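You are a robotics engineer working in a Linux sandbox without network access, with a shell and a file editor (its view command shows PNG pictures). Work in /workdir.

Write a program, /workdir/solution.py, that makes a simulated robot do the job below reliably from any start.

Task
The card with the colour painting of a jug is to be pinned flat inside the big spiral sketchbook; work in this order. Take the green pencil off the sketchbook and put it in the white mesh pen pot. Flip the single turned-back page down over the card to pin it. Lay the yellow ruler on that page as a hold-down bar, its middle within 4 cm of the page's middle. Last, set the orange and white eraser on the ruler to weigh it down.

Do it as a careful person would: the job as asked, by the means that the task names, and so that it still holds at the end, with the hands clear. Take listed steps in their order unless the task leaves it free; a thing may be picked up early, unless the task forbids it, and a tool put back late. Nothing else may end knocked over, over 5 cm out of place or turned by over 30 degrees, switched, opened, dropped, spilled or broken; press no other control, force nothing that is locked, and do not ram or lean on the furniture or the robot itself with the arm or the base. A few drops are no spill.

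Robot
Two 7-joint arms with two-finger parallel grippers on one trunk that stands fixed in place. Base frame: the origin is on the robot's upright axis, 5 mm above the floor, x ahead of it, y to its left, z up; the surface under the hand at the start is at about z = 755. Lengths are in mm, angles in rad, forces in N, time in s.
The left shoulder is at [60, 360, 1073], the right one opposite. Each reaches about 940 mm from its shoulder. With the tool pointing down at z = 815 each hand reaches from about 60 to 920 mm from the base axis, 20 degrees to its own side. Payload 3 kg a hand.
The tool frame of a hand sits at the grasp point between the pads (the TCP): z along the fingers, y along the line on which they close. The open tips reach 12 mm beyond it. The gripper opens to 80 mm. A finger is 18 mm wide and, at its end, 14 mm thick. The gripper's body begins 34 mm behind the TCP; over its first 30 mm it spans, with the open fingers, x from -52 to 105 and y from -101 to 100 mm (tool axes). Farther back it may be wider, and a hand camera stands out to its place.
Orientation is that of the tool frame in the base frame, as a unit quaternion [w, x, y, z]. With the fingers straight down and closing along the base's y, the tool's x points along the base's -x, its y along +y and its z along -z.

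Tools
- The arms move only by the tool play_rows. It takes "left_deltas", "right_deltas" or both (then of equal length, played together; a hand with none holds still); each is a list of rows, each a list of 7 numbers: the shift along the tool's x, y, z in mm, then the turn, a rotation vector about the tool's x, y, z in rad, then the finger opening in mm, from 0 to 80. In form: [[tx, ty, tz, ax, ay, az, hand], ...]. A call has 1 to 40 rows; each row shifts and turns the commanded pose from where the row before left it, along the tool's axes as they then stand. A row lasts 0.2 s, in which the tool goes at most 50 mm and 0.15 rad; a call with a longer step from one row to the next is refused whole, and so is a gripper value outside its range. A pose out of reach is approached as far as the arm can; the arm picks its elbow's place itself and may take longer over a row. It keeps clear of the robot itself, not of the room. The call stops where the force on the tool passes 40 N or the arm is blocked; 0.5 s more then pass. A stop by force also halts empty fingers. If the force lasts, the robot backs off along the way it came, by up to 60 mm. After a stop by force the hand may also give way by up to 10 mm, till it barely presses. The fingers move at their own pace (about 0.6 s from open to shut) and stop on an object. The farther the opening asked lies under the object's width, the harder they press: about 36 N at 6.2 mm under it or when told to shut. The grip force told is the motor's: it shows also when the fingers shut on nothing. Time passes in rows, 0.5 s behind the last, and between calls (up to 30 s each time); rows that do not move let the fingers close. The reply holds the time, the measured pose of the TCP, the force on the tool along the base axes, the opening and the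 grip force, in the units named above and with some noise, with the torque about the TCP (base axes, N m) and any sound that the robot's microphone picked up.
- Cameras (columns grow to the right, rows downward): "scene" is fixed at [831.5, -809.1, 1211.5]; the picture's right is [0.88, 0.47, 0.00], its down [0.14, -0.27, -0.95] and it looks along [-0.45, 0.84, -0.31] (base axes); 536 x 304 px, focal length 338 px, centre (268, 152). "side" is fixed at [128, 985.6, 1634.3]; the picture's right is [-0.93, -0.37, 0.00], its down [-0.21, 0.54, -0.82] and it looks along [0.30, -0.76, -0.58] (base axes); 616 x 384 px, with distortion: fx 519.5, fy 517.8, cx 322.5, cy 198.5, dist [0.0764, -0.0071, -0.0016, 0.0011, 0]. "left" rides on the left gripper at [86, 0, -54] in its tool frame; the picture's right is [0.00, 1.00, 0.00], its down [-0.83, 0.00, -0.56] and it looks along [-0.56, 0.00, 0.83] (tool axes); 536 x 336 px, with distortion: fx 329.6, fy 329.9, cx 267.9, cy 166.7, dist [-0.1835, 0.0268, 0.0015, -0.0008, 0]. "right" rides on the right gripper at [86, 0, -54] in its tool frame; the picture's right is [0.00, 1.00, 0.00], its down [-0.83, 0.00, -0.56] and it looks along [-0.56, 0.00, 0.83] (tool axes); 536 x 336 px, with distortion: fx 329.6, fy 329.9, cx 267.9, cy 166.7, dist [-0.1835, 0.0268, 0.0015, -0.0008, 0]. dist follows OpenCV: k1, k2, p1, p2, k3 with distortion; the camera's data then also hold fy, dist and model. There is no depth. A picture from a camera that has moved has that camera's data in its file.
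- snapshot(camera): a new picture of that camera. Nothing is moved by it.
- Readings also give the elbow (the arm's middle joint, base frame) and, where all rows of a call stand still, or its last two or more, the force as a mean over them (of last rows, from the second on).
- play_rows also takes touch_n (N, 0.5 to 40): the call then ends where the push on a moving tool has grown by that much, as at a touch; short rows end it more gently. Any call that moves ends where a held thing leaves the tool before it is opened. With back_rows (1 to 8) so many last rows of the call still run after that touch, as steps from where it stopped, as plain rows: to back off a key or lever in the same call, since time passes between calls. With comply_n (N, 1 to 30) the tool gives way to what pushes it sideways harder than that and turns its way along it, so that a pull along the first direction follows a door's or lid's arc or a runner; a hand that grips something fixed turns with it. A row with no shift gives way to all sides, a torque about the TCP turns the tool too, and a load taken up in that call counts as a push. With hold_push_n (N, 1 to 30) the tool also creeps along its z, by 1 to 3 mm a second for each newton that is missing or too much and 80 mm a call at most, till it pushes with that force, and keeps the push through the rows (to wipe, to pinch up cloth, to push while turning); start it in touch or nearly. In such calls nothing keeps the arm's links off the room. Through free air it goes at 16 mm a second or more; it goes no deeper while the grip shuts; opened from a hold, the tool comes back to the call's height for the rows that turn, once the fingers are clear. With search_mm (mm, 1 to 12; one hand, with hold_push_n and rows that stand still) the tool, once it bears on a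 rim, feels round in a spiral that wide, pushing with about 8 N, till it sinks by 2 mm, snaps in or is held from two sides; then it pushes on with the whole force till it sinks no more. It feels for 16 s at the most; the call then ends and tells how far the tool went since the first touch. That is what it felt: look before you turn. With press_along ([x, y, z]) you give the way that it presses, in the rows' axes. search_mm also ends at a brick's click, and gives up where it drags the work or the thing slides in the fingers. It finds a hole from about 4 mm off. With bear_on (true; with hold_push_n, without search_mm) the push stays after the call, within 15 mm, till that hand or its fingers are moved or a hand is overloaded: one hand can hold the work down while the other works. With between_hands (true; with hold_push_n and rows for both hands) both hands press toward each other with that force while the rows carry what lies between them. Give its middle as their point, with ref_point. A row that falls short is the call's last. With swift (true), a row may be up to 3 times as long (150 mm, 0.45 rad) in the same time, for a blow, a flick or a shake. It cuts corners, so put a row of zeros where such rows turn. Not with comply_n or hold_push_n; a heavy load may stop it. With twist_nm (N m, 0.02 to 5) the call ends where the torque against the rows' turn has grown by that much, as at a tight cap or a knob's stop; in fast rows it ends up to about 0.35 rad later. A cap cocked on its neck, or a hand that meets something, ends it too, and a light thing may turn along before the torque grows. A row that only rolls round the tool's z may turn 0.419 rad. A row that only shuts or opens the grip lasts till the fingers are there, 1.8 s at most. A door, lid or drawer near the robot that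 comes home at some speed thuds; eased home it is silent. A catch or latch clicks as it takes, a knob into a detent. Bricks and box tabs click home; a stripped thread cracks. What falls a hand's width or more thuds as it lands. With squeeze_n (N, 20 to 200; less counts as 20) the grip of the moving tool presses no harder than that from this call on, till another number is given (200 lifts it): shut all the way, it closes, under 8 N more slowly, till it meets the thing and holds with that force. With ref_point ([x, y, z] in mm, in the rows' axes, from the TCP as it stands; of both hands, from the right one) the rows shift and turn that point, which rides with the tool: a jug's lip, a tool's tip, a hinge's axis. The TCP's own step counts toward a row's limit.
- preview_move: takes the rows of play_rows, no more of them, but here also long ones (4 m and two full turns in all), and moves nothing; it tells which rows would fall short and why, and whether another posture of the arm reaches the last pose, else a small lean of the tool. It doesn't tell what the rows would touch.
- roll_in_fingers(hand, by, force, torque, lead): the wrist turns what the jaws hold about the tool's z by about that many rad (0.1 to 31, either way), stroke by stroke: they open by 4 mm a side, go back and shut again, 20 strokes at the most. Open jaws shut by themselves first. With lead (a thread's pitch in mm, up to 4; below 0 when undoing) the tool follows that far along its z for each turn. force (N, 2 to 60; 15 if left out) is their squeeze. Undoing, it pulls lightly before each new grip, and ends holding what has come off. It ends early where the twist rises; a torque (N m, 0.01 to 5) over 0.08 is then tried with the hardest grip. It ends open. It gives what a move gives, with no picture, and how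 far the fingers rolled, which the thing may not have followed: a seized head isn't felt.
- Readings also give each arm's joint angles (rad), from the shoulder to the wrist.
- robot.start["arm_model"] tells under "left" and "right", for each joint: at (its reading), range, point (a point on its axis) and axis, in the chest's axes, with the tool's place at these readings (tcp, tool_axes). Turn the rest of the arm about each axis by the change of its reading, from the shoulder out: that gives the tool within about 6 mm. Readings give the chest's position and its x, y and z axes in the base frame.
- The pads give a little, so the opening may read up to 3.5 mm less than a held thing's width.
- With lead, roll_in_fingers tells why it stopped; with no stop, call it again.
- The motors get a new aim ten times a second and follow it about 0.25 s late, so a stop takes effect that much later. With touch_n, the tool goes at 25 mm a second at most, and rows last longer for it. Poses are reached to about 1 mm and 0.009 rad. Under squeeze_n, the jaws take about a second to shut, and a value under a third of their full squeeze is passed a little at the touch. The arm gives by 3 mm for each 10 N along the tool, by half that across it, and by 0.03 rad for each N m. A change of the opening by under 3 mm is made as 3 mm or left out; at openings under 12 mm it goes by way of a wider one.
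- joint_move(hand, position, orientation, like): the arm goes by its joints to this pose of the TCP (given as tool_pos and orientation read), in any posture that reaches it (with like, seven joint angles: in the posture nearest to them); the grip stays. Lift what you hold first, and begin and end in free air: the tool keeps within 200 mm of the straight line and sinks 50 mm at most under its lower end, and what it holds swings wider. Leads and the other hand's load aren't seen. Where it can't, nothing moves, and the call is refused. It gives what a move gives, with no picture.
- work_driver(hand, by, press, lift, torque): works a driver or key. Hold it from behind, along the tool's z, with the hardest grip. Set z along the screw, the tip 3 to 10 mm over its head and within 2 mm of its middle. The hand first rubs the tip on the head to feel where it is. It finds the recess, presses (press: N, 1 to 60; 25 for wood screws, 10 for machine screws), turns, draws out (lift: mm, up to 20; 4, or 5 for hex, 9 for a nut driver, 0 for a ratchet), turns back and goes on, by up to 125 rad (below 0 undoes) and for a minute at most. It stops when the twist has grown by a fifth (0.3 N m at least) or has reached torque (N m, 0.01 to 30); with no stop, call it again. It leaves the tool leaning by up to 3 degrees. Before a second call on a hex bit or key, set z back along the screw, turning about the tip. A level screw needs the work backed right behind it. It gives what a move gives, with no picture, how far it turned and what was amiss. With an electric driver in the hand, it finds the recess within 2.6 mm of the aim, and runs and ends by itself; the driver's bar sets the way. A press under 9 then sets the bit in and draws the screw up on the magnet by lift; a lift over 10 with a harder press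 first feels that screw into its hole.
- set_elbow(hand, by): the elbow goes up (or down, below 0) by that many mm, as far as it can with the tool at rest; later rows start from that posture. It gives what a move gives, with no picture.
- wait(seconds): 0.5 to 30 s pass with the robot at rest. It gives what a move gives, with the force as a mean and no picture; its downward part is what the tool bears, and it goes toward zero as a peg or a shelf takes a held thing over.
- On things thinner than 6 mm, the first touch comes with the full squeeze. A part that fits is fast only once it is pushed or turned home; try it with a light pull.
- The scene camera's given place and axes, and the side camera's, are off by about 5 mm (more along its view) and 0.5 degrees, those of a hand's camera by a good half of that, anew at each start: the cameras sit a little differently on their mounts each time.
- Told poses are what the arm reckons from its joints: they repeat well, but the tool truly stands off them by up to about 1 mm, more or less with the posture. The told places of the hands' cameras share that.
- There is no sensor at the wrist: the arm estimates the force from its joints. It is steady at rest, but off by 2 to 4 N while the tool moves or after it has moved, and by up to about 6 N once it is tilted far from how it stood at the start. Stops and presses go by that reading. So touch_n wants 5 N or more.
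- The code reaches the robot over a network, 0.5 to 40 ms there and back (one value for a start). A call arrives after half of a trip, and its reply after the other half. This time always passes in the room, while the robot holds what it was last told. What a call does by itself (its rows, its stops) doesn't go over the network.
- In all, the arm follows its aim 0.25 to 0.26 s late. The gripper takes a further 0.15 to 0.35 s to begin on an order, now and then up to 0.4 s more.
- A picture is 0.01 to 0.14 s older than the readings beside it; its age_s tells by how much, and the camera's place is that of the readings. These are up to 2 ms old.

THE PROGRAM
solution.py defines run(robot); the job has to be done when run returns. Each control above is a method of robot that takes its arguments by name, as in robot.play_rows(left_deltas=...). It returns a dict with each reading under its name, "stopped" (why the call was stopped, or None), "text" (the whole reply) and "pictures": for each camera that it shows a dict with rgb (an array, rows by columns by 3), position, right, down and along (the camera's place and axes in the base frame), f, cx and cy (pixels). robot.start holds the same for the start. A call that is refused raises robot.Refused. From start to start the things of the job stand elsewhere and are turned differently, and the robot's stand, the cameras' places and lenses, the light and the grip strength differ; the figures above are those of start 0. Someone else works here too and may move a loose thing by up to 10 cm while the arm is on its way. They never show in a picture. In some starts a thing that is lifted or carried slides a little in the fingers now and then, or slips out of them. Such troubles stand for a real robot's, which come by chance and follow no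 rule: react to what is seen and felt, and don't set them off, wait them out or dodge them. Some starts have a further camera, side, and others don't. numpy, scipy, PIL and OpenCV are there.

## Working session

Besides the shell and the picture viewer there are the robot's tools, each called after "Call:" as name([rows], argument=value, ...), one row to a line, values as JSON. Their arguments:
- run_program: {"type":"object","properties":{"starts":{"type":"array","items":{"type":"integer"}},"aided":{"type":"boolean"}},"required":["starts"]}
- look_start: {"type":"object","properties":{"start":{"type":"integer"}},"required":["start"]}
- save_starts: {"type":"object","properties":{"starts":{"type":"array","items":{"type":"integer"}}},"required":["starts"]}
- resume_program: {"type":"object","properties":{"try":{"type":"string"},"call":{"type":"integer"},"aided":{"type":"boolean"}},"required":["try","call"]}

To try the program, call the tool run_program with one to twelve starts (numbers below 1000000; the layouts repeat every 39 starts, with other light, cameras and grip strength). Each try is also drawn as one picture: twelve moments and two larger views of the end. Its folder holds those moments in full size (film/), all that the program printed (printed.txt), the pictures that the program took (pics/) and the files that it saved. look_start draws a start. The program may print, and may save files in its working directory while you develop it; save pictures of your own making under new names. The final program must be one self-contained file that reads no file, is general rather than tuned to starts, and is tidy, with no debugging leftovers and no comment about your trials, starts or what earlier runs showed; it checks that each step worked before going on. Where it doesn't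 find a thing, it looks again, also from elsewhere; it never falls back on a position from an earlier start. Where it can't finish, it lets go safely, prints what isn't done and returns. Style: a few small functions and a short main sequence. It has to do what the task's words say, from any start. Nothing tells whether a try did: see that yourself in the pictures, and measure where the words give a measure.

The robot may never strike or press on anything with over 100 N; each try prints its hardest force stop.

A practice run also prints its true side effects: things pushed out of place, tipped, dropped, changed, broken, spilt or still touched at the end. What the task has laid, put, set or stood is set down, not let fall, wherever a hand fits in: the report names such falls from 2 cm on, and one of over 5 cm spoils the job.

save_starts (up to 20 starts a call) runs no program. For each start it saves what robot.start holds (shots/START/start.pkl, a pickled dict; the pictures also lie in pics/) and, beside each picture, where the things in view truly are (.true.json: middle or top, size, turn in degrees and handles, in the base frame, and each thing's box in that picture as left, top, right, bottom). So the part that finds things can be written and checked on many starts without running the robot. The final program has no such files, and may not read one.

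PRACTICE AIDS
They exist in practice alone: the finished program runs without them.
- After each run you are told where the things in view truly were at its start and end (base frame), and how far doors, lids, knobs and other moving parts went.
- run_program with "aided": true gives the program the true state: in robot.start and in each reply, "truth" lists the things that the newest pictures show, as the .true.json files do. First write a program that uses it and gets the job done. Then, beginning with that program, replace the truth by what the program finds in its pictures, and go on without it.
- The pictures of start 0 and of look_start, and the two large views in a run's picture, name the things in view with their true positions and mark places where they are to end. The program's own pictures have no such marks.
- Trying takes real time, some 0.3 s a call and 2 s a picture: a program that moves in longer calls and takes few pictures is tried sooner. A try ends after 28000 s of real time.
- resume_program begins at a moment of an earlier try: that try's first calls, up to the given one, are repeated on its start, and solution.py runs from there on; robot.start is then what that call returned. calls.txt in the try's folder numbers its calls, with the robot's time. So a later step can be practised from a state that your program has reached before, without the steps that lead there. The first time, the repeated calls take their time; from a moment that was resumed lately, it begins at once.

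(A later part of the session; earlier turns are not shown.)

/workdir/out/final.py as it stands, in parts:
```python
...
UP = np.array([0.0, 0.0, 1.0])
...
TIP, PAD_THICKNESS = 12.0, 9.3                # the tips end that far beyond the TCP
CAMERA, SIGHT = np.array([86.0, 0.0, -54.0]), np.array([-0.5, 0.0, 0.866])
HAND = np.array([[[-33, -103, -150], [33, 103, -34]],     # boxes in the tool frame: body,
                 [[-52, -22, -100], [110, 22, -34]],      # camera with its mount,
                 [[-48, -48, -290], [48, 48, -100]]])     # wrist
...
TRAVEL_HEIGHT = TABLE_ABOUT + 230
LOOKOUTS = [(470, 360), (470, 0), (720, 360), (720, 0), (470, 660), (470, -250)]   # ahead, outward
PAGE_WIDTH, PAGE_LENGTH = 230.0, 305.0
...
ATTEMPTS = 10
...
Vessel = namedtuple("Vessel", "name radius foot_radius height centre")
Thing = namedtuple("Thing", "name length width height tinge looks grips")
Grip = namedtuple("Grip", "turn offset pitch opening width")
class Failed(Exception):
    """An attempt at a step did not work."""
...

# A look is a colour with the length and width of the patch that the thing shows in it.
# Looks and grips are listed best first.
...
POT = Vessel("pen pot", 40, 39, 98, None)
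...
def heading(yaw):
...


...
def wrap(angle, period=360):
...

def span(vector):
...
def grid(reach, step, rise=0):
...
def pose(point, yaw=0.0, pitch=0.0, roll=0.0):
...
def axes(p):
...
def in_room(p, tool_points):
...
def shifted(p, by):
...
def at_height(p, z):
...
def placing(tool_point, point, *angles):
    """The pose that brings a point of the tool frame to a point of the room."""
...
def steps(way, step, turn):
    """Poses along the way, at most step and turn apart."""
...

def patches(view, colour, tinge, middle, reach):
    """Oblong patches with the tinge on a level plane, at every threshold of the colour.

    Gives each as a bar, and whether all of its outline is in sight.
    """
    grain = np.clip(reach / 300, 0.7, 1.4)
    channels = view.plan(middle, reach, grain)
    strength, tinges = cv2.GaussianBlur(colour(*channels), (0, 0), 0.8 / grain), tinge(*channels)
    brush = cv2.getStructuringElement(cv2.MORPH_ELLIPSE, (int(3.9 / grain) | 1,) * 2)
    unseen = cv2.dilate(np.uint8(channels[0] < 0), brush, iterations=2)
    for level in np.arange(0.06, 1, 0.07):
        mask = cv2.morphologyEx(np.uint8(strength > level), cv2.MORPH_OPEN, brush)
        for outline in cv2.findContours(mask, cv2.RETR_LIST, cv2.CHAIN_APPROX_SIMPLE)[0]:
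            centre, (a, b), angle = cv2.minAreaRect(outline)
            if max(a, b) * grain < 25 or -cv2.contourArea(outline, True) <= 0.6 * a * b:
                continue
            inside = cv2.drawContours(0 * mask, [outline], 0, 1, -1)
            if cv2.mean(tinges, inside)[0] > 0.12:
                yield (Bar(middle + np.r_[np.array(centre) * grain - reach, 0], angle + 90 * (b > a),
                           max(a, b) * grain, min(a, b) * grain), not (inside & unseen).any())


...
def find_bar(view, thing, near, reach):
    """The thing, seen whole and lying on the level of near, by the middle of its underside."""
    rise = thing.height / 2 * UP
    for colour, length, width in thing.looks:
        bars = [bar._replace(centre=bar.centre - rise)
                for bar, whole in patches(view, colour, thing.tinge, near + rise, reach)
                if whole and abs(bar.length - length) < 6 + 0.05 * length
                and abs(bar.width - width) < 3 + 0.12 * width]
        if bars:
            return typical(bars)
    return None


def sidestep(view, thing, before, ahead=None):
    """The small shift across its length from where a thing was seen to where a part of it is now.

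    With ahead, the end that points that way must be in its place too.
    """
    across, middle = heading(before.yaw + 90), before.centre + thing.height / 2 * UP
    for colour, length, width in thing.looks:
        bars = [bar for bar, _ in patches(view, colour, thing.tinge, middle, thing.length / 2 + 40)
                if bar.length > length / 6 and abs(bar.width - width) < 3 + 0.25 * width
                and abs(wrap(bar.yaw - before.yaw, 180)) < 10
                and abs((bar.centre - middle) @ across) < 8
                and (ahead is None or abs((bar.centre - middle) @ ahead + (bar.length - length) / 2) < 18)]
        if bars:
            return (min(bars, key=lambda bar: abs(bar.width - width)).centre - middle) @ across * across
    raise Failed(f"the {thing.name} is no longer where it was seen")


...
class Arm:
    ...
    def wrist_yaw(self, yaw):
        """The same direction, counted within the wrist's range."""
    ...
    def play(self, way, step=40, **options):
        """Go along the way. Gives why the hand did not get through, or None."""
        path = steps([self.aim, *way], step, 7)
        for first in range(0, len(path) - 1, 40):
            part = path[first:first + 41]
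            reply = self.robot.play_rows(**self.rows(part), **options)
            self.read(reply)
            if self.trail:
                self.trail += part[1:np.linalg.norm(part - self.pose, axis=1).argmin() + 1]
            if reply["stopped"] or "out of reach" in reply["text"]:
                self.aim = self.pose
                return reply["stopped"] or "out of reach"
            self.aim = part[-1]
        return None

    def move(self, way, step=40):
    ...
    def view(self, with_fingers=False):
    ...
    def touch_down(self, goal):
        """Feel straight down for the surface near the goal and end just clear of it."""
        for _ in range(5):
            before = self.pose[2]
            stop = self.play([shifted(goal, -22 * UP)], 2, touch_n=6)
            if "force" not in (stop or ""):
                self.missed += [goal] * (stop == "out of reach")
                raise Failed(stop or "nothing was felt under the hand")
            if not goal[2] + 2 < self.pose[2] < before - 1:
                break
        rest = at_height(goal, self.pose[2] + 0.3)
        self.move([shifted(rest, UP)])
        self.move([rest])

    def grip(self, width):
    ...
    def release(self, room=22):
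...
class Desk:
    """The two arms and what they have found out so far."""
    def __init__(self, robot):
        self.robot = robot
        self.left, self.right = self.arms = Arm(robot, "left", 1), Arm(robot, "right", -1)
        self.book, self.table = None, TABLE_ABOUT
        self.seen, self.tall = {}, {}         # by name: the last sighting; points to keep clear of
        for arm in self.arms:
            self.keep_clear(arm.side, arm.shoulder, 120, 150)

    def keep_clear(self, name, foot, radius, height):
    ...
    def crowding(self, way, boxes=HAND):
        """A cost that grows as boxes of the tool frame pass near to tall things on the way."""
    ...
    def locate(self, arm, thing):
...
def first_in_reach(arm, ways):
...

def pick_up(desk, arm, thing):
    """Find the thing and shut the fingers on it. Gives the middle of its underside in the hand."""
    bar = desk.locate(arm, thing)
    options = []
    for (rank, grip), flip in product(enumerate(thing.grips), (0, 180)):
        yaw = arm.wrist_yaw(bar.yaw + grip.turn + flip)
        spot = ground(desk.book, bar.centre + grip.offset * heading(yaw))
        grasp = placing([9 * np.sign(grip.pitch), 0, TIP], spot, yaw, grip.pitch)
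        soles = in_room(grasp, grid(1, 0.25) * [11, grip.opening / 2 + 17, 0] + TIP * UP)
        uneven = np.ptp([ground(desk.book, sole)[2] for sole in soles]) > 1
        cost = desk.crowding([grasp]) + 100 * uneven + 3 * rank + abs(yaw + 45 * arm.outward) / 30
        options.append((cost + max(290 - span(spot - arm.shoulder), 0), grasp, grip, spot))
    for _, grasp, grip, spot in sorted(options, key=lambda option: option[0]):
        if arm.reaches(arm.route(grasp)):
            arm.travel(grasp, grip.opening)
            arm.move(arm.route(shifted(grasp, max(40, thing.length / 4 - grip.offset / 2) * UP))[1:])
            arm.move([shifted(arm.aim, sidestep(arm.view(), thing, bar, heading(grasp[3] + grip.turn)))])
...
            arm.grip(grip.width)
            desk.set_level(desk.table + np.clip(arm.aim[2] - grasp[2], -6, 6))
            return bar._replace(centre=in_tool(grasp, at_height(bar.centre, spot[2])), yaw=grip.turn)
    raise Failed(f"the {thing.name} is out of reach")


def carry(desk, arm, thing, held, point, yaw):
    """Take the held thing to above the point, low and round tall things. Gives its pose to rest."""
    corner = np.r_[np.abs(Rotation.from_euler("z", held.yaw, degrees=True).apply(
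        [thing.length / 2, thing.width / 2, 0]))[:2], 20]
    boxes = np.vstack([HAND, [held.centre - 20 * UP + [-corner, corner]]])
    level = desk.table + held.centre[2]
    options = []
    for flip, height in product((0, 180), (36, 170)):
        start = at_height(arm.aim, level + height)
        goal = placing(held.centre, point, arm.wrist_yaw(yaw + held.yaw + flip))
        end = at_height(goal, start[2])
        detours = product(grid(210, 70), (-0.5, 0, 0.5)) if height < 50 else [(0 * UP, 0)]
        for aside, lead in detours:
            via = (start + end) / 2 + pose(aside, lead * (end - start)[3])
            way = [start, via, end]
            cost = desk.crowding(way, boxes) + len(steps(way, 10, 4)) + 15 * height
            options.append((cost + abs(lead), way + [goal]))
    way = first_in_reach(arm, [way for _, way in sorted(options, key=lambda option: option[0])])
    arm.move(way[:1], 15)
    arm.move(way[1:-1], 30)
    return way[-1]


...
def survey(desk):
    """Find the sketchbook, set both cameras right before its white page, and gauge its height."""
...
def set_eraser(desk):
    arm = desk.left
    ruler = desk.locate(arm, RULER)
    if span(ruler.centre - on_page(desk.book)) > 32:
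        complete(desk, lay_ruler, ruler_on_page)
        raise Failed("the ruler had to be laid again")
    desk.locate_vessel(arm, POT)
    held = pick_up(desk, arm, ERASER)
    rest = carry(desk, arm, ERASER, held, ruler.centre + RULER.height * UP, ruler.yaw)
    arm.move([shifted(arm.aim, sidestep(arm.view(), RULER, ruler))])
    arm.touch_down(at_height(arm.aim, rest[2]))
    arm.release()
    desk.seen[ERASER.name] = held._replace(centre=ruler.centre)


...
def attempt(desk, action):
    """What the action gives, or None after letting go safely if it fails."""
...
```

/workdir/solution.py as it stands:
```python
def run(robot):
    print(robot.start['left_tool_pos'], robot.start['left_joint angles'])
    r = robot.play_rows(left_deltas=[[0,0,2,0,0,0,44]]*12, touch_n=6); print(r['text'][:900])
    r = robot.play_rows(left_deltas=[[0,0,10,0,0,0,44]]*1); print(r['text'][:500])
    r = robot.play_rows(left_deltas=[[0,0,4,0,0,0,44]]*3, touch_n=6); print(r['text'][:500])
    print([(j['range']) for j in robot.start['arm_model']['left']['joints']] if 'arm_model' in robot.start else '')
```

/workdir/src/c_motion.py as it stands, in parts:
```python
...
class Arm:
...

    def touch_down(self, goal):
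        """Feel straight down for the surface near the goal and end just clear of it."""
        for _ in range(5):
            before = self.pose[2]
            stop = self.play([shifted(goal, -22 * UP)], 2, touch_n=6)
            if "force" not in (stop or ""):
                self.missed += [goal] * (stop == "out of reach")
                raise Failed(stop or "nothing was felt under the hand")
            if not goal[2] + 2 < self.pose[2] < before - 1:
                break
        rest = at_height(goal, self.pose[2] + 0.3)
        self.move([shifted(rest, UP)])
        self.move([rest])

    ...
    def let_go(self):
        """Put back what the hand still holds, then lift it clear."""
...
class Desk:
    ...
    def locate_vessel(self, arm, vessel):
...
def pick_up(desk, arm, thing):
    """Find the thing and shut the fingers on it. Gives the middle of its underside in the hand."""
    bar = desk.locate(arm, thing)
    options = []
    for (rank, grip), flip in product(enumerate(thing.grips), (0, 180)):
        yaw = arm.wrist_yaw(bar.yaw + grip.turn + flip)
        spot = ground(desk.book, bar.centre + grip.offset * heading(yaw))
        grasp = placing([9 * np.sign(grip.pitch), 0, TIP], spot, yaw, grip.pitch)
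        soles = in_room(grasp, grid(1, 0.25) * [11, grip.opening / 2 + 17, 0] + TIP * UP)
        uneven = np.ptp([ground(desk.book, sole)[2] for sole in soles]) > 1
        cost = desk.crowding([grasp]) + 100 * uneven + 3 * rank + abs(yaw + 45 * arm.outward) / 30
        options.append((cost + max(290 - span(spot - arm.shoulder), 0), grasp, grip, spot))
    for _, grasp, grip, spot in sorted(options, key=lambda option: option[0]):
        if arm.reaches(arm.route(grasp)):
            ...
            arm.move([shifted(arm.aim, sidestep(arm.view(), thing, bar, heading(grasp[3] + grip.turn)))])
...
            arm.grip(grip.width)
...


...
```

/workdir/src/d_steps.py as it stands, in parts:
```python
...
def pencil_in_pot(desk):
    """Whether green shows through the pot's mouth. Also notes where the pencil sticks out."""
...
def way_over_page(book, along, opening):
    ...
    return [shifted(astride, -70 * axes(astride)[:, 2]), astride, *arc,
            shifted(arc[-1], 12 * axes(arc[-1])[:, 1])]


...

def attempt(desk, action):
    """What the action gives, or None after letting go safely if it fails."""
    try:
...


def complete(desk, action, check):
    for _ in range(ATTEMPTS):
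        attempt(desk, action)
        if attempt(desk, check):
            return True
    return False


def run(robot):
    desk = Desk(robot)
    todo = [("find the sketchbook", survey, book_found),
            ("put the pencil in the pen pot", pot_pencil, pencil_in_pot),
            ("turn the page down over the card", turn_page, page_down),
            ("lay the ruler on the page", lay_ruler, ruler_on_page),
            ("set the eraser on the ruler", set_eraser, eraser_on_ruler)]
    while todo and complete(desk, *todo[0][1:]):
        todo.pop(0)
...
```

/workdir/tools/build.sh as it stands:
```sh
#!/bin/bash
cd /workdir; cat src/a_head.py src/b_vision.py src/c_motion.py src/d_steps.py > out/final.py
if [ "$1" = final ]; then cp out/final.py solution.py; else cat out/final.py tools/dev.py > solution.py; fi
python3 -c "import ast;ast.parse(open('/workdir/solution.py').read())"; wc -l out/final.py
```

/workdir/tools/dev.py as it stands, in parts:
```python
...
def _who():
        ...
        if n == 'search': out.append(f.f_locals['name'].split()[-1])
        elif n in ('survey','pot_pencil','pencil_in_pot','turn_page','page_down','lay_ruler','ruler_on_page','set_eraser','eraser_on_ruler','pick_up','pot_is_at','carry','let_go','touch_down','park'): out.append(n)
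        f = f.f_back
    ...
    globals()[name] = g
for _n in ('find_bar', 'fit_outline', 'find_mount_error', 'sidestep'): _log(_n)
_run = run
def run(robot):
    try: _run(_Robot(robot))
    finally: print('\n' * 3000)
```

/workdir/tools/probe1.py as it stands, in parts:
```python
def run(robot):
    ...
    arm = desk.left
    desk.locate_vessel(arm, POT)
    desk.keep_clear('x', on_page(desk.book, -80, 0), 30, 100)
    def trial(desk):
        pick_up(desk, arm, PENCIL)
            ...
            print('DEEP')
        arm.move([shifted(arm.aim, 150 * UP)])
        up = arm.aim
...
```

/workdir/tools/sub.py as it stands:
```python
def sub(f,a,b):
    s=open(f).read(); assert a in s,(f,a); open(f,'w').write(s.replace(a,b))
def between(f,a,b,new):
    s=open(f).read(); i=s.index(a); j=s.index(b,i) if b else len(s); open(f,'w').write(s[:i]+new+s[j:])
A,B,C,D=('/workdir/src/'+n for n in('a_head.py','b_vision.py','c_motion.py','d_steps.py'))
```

Call:
resume_program(try="010_start1", call=235)

```text
start 1: the program crashed; ended at 336 s after 3 calls; force stops 0; side effects: none; picture: runs/012_start1/film.png
truly, at the start (base frame, mm): pencil middle [406.0, 147.0, 776.0], turned 96.0 degrees; pen pot middle [474.0, 563.0, 809.0], turned 64.0 degrees; top sketchbook page middle [511.0, -72.0, 822.0], turned to 151.7 degrees (shut 0.0, open 178.0); ruler middle [401.0, -274.0, 761.0], turned -35.0 degrees; spiral sketchbook middle [487.0, 140.0, 769.0], turned 96.0 degrees; eraser middle [322.0, 489.0, 766.0], turned 78.0 degrees; rinse cup middle [623.0, -120.0, 798.0], turned 96.0 degrees; used umber paint pan middle [732.0, -63.0, 775.0], turned -84.0 degrees; used olive paint pan middle [734.0, -82.0, 775.0], turned -84.0 degrees; used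 sap green paint pan middle [730.0, -45.0, 775.0], turned -84.0 degrees; used sepia paint pan middle [736.0, -100.0, 775.0], turned -84.0 degrees; used sienna paint pan middle [727.0, -26.0, 775.0], turned -84.0 degrees; used slate paint pan middle [738.0, -119.0, 775.0], turned -84.0 degrees; used black paint pan middle [740.0, -137.0, 775.0], turned -84.0 degrees; used indigo paint pan middle [752.0, -61.0, 775.0], turned -84.0 degrees; used turquoise paint pan middle [754.0, -79.0, 775.0], turned -84.0 degrees
truly, at the end (base frame, mm): pencil middle [489.0, 559.0, 835.0], turned 158.0 degrees; pen pot middle [474.0, 563.0, 809.0], turned 64.0 degrees; top sketchbook page middle [487.0, 146.0, 773.0], turned to 0.4 degrees (shut 0.0, open 178.0); ruler middle [486.0, 145.0, 775.0], turned 6.0 degrees; spiral sketchbook middle [487.0, 140.0, 769.0], turned 96.0 degrees; eraser middle [322.0, 489.0, 766.0], turned 78.0 degrees; painted jug card middle [518.0, 146.0, 773.0], turned 97.0 degrees; blank watercolour postcard middle [704.0, 714.0, 760.0], turned 96.0 degrees
truly, parts that move: top sketchbook page turns from 0 (shut) to 178 (open) degrees: 151.7 at the start, 0.4 to 151.7 on the way, 0.4 at the end
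[321.3, 488.4, 811.3] [0.853, -0.054, -1.447, 3.03, -0.429, 0.126, -1.939]
time_s: 334.7
left_tool_pos: [321.1, 488.7, 809.3]
left_orientation: [0.001, 0.774, 0.633, 0.002]
left_force: [0.5, 0.3, 0.7]
left_moment: [-0.13, 0.1, -0.19]
left_grip_width: 43.9
left_gripper_force: 0.0
left_joint angles: [1.035, -0.044, -1.616, 3.032, -0.391, 0.112, -1.965]
left_elbow: [122.0, 416.9, 1388.8]
right_tool_pos: [338.4, -640.3, 1145.8]
right_orientation: [0.0, 0.384, 0.923, -0.002]
right_force: [1.2, -0.6, -0.2]
right_moment: [0.08, -0.06, 0.06]
right_grip_width: 79.5
right_gripper_force: 0.1
right_joint angles: [-0.475, -0.536, -0.262, 2.388, -0.143, 1.278, 0.129]
right_elbow: [-32.9, -336.0, 1385.0]
left joints allow a turn about the tool's z of: [0.0, -4.014]
chest position: [-0.0, 0.1, 1072.9]
chest axes: [[1.0, 0.0, 0.0], [0.0, 1.0, 0.0], [0.0, 0.0, 1.0]]
time_s: 335.4
left_tool_pos: [321.1, 488.7, 809.3]
left_orientation: [0.001, 0.774, 0.633, 0.002]
left_force: [0.4, 0.2, 0.7]
left_moment: [-0.13, 0.1, -0.19]
left_grip_width: 43.9
left_gripper_force: 0.1
left_joint angles: [1.035, -0.044, -1.616, 3.032, -0.391, 0.112, -1.965]
left_elbow: [122.0, 416.9, 1388.8]
left hand out of reach, approached as far as the arm can: row 1 (row 1: joint 4 at its end (1 is at the shoulder); short by 10.0 mm and 0.0 rad)
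right_tool_pos: [338.4, -640.3, 1145.8]
ri
time_s: 336.1
left_tool_pos: [321.1, 488.7, 809.3]
left_orientation: [0.001, 0.774, 0.633, 0.002]
left_force: [0.6, 0.3, 0.7]
left_moment: [-0.13, 0.09, -0.18]
left_grip_width: 43.9
left_gripper_force: 0.1
left_joint angles: [1.035, -0.044, -1.616, 3.032, -0.391, 0.112, -1.965]
left_elbow: [122.0, 416.9, 1388.8]
left hand out of reach, approached as far as the arm can: row 1 (row 1: the arm would meet the robot's body; short by 4.0 mm and 0.0 rad)
right_tool_pos: [338.4, -640.3, 1145.8]
right_or
Traceback (most recent call last):
  File "solution.py", line 6, in run
    print([(j['range']) for j in robot.start['arm_model']['left']['joints']] if 'arm_model' in robot.start else '')
                                 ~~~~~~~~~~~~~~~~~~~~~~~~~~~~~~~~^^^^^^^^^^
KeyError: 'joints'
```

```bash
cd /workdir && PYTHONPATH=tools python3 - <<'EOF'
from sub import *
sub(A,'LOOKOUTS = [(470, 360), (470, 0), (720, 360), (720, 0), (470, 660), (470, -250)]','LOOKOUTS = [(410, 380), (470, 0), (720, 360), (720, 0), (410, 660), (470, -250)]')
sub(A,'"name length width height tinge looks grips"','"name length width height lift tinge looks grips"')
between(A,'# A look is','POT =','''# A thing is carried at its lift, where its ends clear the book even if it tilts in the fingers.
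# A look is a colour with the length and width of the patch that the thing shows in it.
# Looks and grips are listed best first.
PENCIL = Thing("pencil", 172, 7.5, 7.5, 150, green, [(green, 136, 7.5)], [Grip(0, 62, -20, 26, 7.5)])
RULER = Thing("ruler", 312, 34, 3, 100, warm, [(bright, 312, 34), (yellow, 312, 34)],
              [Grip(0, offset, pitch, opening, 34) for pitch, offset, opening
               in product((0, -8, 8), (0, 25, -25, 50, -50, 80, -80), (56, 44))])
ERASER = Thing("eraser", 62, 22, 12, 36, very_warm,
               [(bright, 63, 23), (orange, 38, 23), (bright, 63, 15), (orange, 38, 15)],
               [Grip(turn, 0, pitch, opening, width) for pitch in (0, -15, 15)
                for turn, opening, width in ((0, 44, 22), (90, 80, 62), (0, 32, 22))])
''')
sub(B,'''def patches(view, colour, tinge, middle, reach):''','''def patches(view, colour, middle, reach, tinge=bright):''')
sub(B,'patches(view, colour, thing.tinge, near + rise, reach)','patches(view, colour, near + rise, reach, thing.tinge)')
sub(B,'patches(view, colour, thing.tinge, middle, thing.length / 2 + 40)','patches(view, colour, middle, thing.length / 2 + 40)')
sub(B,'''    raise Failed(f"the {thing.name} is no longer where it was seen")''','''    return None''')
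sub(C,'''            if reply["stopped"] or "out of reach" in reply["text"]:
''','''            short = np.linalg.norm((self.pose - part[-1])[:3]) > 6 or "out of reach" in reply["text"]
            if reply["stopped"] or short:
''')
sub(C,'''        for arm in self.arms:
            self.keep_clear(''','''        self.doubted = np.zeros(3)            # where a thing was last missed from close by
        for arm in self.arms:
            self.keep_clear(''')
sub(C,'''def pick_up(desk, arm, thing):''','''def line_up(desk, arm, thing, bar, ahead=None):
    """Centre the hand on the thing. As glare may hide it, a second sighting at a place is believed."""
    shift = sidestep(arm.view(), thing, bar, ahead)
    if shift is not None:
        arm.move([shifted(arm.aim, shift)])
    elif span(bar.centre - desk.doubted) > 5:
        desk.doubted = bar.centre
        raise Failed(f"the {thing.name} is no longer where it was seen")


def pick_up(desk, arm, thing):''')
sub(C,'''            arm.move([shifted(arm.aim, sidestep(arm.view(), thing, bar, heading(grasp[3] + grip.turn)))])
''','''            line_up(desk, arm, thing, bar, heading(grasp[3] + grip.turn))
''')
sub(D,'''    arm.move([shifted(arm.aim, sidestep(arm.view(), RULER, ruler))])
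''','''    line_up(desk, arm, RULER, ruler)
''')
sub(C,'''        options.append((cost + max(290 - span(spot - arm.shoulder), 0), grasp, grip, spot))
''','''        cramp = max(305 - span(in_room(grasp, -260 * UP) - arm.shoulder), 0)
        options.append((cost + 2 * cramp, grasp, grip, spot))
''')
between(C,'def carry(',None,'''def carry(desk, arm, thing, held, point, yaw):
    """Take the held thing to above the point, round tall things. Gives its pose to rest."""
    corner = np.abs(Rotation.from_euler("z", held.yaw, degrees=True).apply(
        [thing.length / 2, thing.width / 2, 0]))
    boxes = np.vstack([HAND, [held.centre + [-corner - 40 * UP, corner + (thing.lift - 30) * UP]]])
    level = desk.table + arm.aim[2] - in_room(arm.aim, held.centre)[2] + thing.lift
    options = []
    for flip, higher in product((0, 180), (0, 130)):
        start = at_height(arm.aim, level + higher)
        goal = placing(held.centre, point, arm.wrist_yaw(yaw + held.yaw + flip), start[4])
        end = at_height(goal, start[2])
        for aside, lead in [(0 * UP, 0)] if higher else product(grid(210, 70), (-0.5, 0, 0.5)):
            way = [start, (start + end) / 2 + pose(aside, lead * (end - start)[3]), end]
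            cost = desk.crowding(way, boxes) + len(steps(way, 10, 4)) + 15 * higher + abs(lead)
            options.append((cost, way + [goal]))
    way = first_in_reach(arm, [way for _, way in sorted(options, key=lambda option: option[0])])
    arm.move(way[:1], 20)
    arm.move(way[1:-1], 30)
    return way[-1]


''')
sub(C,'''        for _ in range(5):
            before = self.pose[2]
            stop = self.play([shifted(goal, -22 * UP)], 2, touch_n=6)''','''        if self.aim[2] > goal[2] + 20:
            self.play([shifted(goal, 15 * UP)], 4, touch_n=6)
        for _ in range(5):
            before = self.pose[2]
            stop = self.play([shifted(goal, -22 * UP)], 1.2, touch_n=6)''')
EOF
tools/build.sh; cat > tools/probe2.py <<'EOF'

def run(robot):
    desk = Desk(robot)
    survey(desk)
    arm = desk.right
    def tr(tag):
        T = robot.snapshot(camera='scene').get('truth', {})
        T = T if isinstance(T, dict) else {t['name']: t for t in T}
        t = T.get('ruler')
        if t: print('TILT', tag, round(np.degrees(np.arcsin(min(1, (t['foot_top_z'][1] - t['foot_top_z'][0] - 3) / 312)))), np.round(t['centre'] - arm.pose[:3]), round(wrap(t['yaw'] - arm.pose[3], 180)), arm.width)
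    home = desk.locate(arm, RULER)
    def trial(desk):
        held = pick_up(desk, arm, RULER)
        rest = placing(held.centre, at_height(home.centre, desk.table), arm.aim[3] + wrap(home.yaw - arm.aim[3], 180), arm.aim[4])
        arm.move([shifted(arm.aim, 100 * UP)], 20)
        arm.move([shifted(rest, [0, 30, 100]), shifted(rest, [0, -30, 100]), shifted(rest, [0, 0, 100])], 7)
        tr('held')
        arm.touch_down(rest)
        arm.release()
        return True
    for _ in range(7):
        attempt(desk, trial)
EOF
cat out/final.py tools/probe2.py tools/dev.py > solution.py; grep -n "truth" tools/aided.py | head -5
```

```text
792 out/final.py
11:    for x in rep.get('truth') or []:
63:        extra = {k: v for k, v in s.rep.items() if not k.startswith(('left', 'right', 'chest')) and k not in ('stopped', 'text', 'time_s', 'truth', 'pictures')}
69:        pickle.dump({'pic': dict(pic), 'truth': dict(T), 'pose': s.pose, 'w': s.read('grip_width')}, open(f'snap{N[0]:02d}_{cam}_{tag}.pkl', 'wb')); N[0] += 1
```

Call:
run_program(starts=[14,18,19,8], aided=true)

```text
start 14: the program ran to its end; ended at 319 s after 181 calls; force stops 0; side effects: none; picture: runs/013_start14/film.png
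truly, at the start (base frame, mm): pencil middle [459.0, 132.0, 781.0], turned 91.0 degrees; pen pot middle [529.0, 405.0, 814.0], turned 84.0 degrees; top sketchbook page middle [543.0, -96.0, 827.0], turned to 151.7 degrees (shut 0.0, open 178.0); ruler middle [509.0, -395.0, 766.0], turned 88.0 degrees; spiral sketchbook middle [539.0, 118.0, 774.0], turned 91.0 degrees; eraser middle [539.0, 512.0, 770.0], turned -100.0 degrees; rinse cup middle [649.0, -154.0, 802.0], turned 91.0 degrees
truly, at the end (base frame, mm): pencil middle [459.0, 132.0, 781.0], turned 91.0 degrees; pen pot middle [529.0, 405.0, 814.0], turned 84.0 degrees; top sketchbook page middle [543.0, -96.0, 827.0], turned to 151.7 degrees (shut 0.0, open 178.0); ruler middle [507.0, -396.0, 766.0], turned 88.0 degrees; spiral sketchbook middle [539.0, 118.0, 774.0], turned 91.0 degrees; eraser middle [539.0, 512.0, 770.0], turned -100.0 degrees; mixing saucer middle [684.0, -394.0, 774.0], turned 91.0 degrees; sponge middle [692.0, -554.0, 779.0]; wash brush middle [722.0, -268.0, 768.0], turned -174.0 degrees; rinse cup middle [649.0, -154.0, 802.0], turned 91.0 degrees; round paint brush middle [731.0, -238.0, 768.0], turned 173.0 degrees; travel journal middle [866.0, -379.0, 893.0], turned 100.0 degrees; black drawing pen middle [578.0, -706.0, 770.0], turned 91.0 degrees; used black paint pan middle [765.0, -182.0, 780.0], turned -89.0 degrees; used slate paint pan middle [764.0, -163.0, 780.0], turned -89.0 degrees; used deep green paint pan middle [785.0, -182.0, 780.0], turned -89.0 degrees
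truly, parts that move: top sketchbook page turns from 0 (shut) to 178 (open) degrees: 151.7 at the start, 151.7 to 151.7 on the way, 151.7 at the end

start 18: the program ran to its end; ended at 293 s after 178 calls; force stops 0; side effects: none; picture: runs/013_start18/film.png
truly, at the start (base frame, mm): pencil middle [422.0, 94.0, 774.0], turned 86.0 degrees; pen pot middle [466.0, 461.0, 807.0], turned -152.0 degrees; top sketchbook page middle [485.0, -141.0, 820.0], turned to 151.7 degrees (shut 0.0, open 178.0); ruler middle [320.0, -364.0, 759.0], turned -63.0 degrees; spiral sketchbook middle [501.0, 73.0, 767.0], turned 86.0 degrees; eraser middle [590.0, 465.0, 764.0], turned -25.0 degrees; rinse cup middle [586.0, -208.0, 796.0], turned 86.0 degrees; used sienna paint pan middle [706.0, -135.0, 773.0], turned -94.0 degrees; used sap green paint pan middle [705.0, -154.0, 773.0], turned -94.0 degrees; used umber paint pan middle [703.0, -172.0, 773.0], turned -94.0 degrees; used teal paint pan middle [727.0, -137.0, 773.0], turned -94.0 degrees; used sky blue paint pan middle [725.0, -155.0, 773.0], turned -94.0 degrees; used olive paint pan middle [702.0, -191.0, 773.0], turned -94.0 degrees; used indigo paint pan middle [724.0, -174.0, 773.0], turned -94.0 degrees; used sepia paint pan middle [701.0, -209.0, 773.0], turned -94.0 degrees; used turquoise paint pan middle [723.0, -192.0, 773.0], turned -94.0 degrees
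truly, at the end (base frame, mm): pencil middle [422.0, 94.0, 774.0], turned 86.0 degrees; pen pot middle [466.0, 461.0, 807.0], turned -152.0 degrees; top sketchbook page middle [485.0, -141.0, 820.0], turned to 151.7 degrees (shut 0.0, open 178.0); ruler middle [319.0, -364.0, 759.0], turned -62.0 degrees; spiral sketchbook middle [501.0, 73.0, 767.0], turned 86.0 degrees; eraser middle [590.0, 465.0, 764.0], turned -25.0 degrees; mixing saucer middle [598.0, -450.0, 768.0], turned 86.0 degrees; sponge middle [592.0, -610.0, 772.0]; wash brush middle [647.0, -328.0, 761.0], turned -179.0 degrees; rinse cup middle [586.0, -208.0, 796.0], turned 86.0 degrees; black drawing pen middle [464.0, -751.0, 763.0], turned 86.0 degrees; round paint brush middle [659.0, -299.0, 761.0], turned 168.0 degrees; black pen cap middle [518.0, -754.0, 764.0], turned 86.0 degrees; used black paint pan middle [698.0, -247.0, 773.0], turned -94.0 degrees; used slate paint pan middle [699.0, -228.0, 773.0], turned -94.0 degrees; used deep green paint pan middle [719.0, -248.0, 773.0], turned -94.0 degrees
truly, parts that move: top sketchbook page turns from 0 (shut) to 178 (open) degrees: 151.7 at the start, 151.7 to 151.7 on the way, 151.7 at the end

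start 19: the program crashed; ended at 106 s after 63 calls; force stops 0; side effects: none; picture: runs/013_start19/film.png
truly, at the start (base frame, mm): pencil middle [454.0, 94.0, 781.0], turned 96.0 degrees; pen pot middle [532.0, 305.0, 813.0], turned -143.0 degrees; top sketchbook page middle [556.0, -127.0, 826.0], turned to 151.7 degrees (shut 0.0, open 178.0); ruler middle [457.0, -208.0, 766.0], turned -155.0 degrees; spiral sketchbook middle [535.0, 86.0, 774.0], turned 96.0 degrees; eraser middle [518.0, 503.0, 770.0], turned -105.0 degrees; rinse cup middle [667.0, -177.0, 802.0], turned 96.0 degrees; used sap green paint pan middle [775.0, -103.0, 779.0], turned -84.0 degrees; used umber paint pan middle [777.0, -121.0, 779.0], turned -84.0 degrees; used sienna paint pan middle [773.0, -84.0, 779.0], turned -84.0 degrees; used olive paint pan middle [778.0, -140.0, 779.0], turned -84.0 degrees; used sepia paint pan middle [780.0, -158.0, 779.0], turned -84.0 degrees; used slate paint pan middle [782.0, -177.0, 779.0], turned -84.0 degrees; used sky blue paint pan middle [795.0, -101.0, 779.0], turned -84.0 degrees; used indigo paint pan middle [797.0, -119.0, 779.0], turned -84.0 degrees; used teal paint pan middle [794.0, -82.0, 779.0], turned -84.0 degrees
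truly, at the end (base frame, mm): pencil middle [454.0, 94.0, 781.0], turned 96.0 degrees; pen pot middle [532.0, 305.0, 813.0], turned -143.0 degrees; top sketchbook page middle [556.0, -127.0, 826.0], turned to 151.7 degrees (shut 0.0, open 178.0); ruler middle [457.0, -208.0, 766.0], turned -155.0 degrees; spiral sketchbook middle [535.0, 86.0, 774.0], turned 96.0 degrees; eraser middle [518.0, 503.0, 770.0], turned -105.0 degrees; painted jug card middle [565.0, 95.0, 777.0], turned 96.0 degrees
truly, parts that move: top sketchbook page turns from 0 (shut) to 178 (open) degrees: 151.7 at the start, 151.7 to 151.7 on the way, 151.7 at the end; travel journal cover turns from 0 (shut) to 174 (open) degrees: 135 at the start, 135 to 135 on the way, 135 at the end
































































































































































































































































































































































































































































































































































































































































































































































































































































































































































































































































































































































































































































































































































































































































































































































































































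Traceback (most recent call last):
  File "solution.py", line 862, in run
    try: _run(_Robot(robot))
         ~~~~^^^^^^^^^^^^^^^
  File "solution.py", line 803, in run
    home = desk.locate(arm, RULER)
  File "solution.py", line 521, in locate
    return self.search(arm, thing.name, lambda view, near, reach: find_bar(
           ~~~~~~~~~~~^^^^^^^^^^^^^^^^^^^^^^^^^^^^^^^^^^^^^^^^^^^^^^^^^^^^^
  File "solution.py", line 518, in search
    raise Failed(f"the {name} is nowhere to be seen")
<run_path>.Failed: the ruler is nowhere to be seen

start 8: the program crashed; ended at 101 s after 66 calls; force stops 0; side effects: none; picture: runs/013_start8/film.png
truly, at the start (base frame, mm): pencil middle [464.0, 80.0, 772.0], turned 94.0 degrees; pen pot middle [449.0, 415.0, 804.0], turned -2.0 degrees; top sketchbook page middle [560.0, -144.0, 817.0], turned to 151.7 degrees (shut 0.0, open 178.0); ruler middle [461.0, -217.0, 757.0], turned -10.0 degrees; spiral sketchbook middle [545.0, 70.0, 765.0], turned 94.0 degrees; eraser middle [672.0, 379.0, 761.0], turned 169.0 degrees; rinse cup middle [668.0, -197.0, 793.0], turned 94.0 degrees; painted jug card middle [575.0, 77.0, 768.0], turned 94.0 degrees
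truly, at the end (base frame, mm): pencil middle [464.0, 80.0, 772.0], turned 94.0 degrees; pen pot middle [449.0, 415.0, 804.0], turned -2.0 degrees; top sketchbook page middle [560.0, -144.0, 817.0], turned to 151.7 degrees (shut 0.0, open 178.0); ruler middle [461.0, -217.0, 757.0], turned -10.0 degrees; spiral sketchbook middle [545.0, 70.0, 765.0], turned 94.0 degrees; eraser middle [672.0, 379.0, 761.0], turned 169.0 degrees; painted jug card middle [575.0, 77.0, 768.0], turned 94.0 degrees
truly, parts that move: top sketchbook page turns from 0 (shut) to 178 (open) degrees: 151.7 at the start, 151.7 to 151.7 on the way, 151.7 at the end; travel journal cover turns from 0 (shut) to 174 (open) degrees: 135 at the start, 135 to 135 on the way, 135 at the end
































































































































































































































































































































































































































































































































































































































































































































































































































































































































































































































































































































































































































































































































































































































































































































































































































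Traceback (most recent call last):
  File "solution.py", line 862, in run
    try: _run(_Robot(robot))
         ~~~~^^^^^^^^^^^^^^^
  File "solution.py", line 803, in run
    home = desk.locate(arm, RULER)
  File "solution.py", line 521, in locate
    return self.search(arm, thing.name, lambda view, near, reach: find_bar(
           ~~~~~~~~~~~^^^^^^^^^^^^^^^^^^^^^^^^^^^^^^^^^^^^^^^^^^^^^^^^^^^^^
  File "solution.py", line 518, in search
    raise Failed(f"the {name} is nowhere to be seen")
<run_path>.Failed: the ruler is nowhere to be seen
```

```bash
cd /workdir && for s in 14 18 19 8; do echo == $s; grep -E '^(TILT|trial)' runs/013_start$s/printed.txt | sed -e 's/ q \[.*el [0-9]*//' -e 's/  */ /g' | cut -c1-80; done
```

```text
== 14
TILT held 0 [ -1. 0. -12.] 0 32.9
TILT held 0 [ -1. 0. -11.] 0 32.9
TILT held 0 [ -1. 0. -12.] 0 32.9
trial: stopped in row 5 (right hand): the held thing left the tool; the commande
TILT held 0 [ 0. 1. -12.] 0 32.9
TILT held 0 [ -1. -0. -12.] 0 32.9
TILT held 0 [ -1. -1. -12.] 0 32.9
trial: stopped in row 8 (right hand): the held thing left the tool; the commande
== 18
TILT held 2 [-36. 71. -13.] 0 32.9
trial: the ruler is no longer where it was seen
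TILT held 0 [ -0. 0. -12.] 0 32.9
TILT held 3 [-37. 73. -14.] 0 32.9
TILT held 0 [-37. 73. -12.] -1 32.9
TILT held 0 [-37. 72. -11.] 0 32.9
TILT held 0 [-37. 72. -12.] 0 32.9
== 19
== 8
```

```bash
cd /workdir && PYTHONPATH=tools python3 - <<'EOF'
from sub import *
sub(A,'312, 34, 3, 100,','312, 34, 3, 58,')
sub(C,'''    boxes = np.vstack([HAND, [held.centre + [-corner - 40 * UP, corner + (thing.lift - 30) * UP]]])
    level = desk.table + arm.aim[2] - in_room(arm.aim, held.centre)[2] + thing.lift
''','''    lift = thing.lift + span(held.centre) / 2
    boxes = np.vstack([HAND, [held.centre + [-corner - 40 * UP, corner + (lift - 30) * UP]]])
    level = desk.table + arm.aim[2] - in_room(arm.aim, held.centre)[2] + lift
''')
sub(C,'def touch_down(self, goal):','def touch_down(self, goal, gap=0.3):')
sub(C,'self.pose[2] + 0.3)','self.pose[2] + gap)')
sub(C,'arm.touch_down(at_height(arm.aim, grasp[2]))','arm.touch_down(at_height(arm.aim, grasp[2]), max(thing.height - GRIP_DEPTH, 0.3))')
sub(A,'CAMERA, SIGHT =','GRIP_DEPTH = 8.3                              # leaves the ruler free under the eraser\nCAMERA, SIGHT =')
sub(D,'''    desk.locate_vessel(arm, POT)
    pick_up(desk, arm, PENCIL)
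''','''    if pencil_in_pot(desk):
        return
    pick_up(desk, arm, PENCIL)
''')
sub(D,'150 * UP','PENCIL.lift * UP')
sub(D,'12 * axes(arc[-1])','18 * axes(arc[-1])')
between(D,'def attempt(','def run(','''def complete(desk, action, check):
    """Repeat the action till it goes through and its check holds, letting go safely in between."""
    for _ in range(ATTEMPTS):
        try:
            action(desk)
            if check(desk):
                return True
            print(f"{action.__name__}: the result is not right yet")
        except (Failed, desk.robot.Refused) as reason:
            print(f"{action.__name__}: {reason}")
            for arm in desk.arms:
                arm.let_go()
    return False


''')
sub('/workdir/tools/dev.py',"    finally:","    except Exception:\n        import traceback; print('CRASH ' + traceback.format_exc().replace('\\n', ' ')[-400:])\n    finally:")
sub('/workdir/tools/dev.py',"'pot_is_at'","'check_from_side','nudge'")
sub('/workdir/tools/dev.py',"'sidestep')","'sidestep', 'pencil_direction')")
EOF
tools/build.sh
```

```text
791 out/final.py
```

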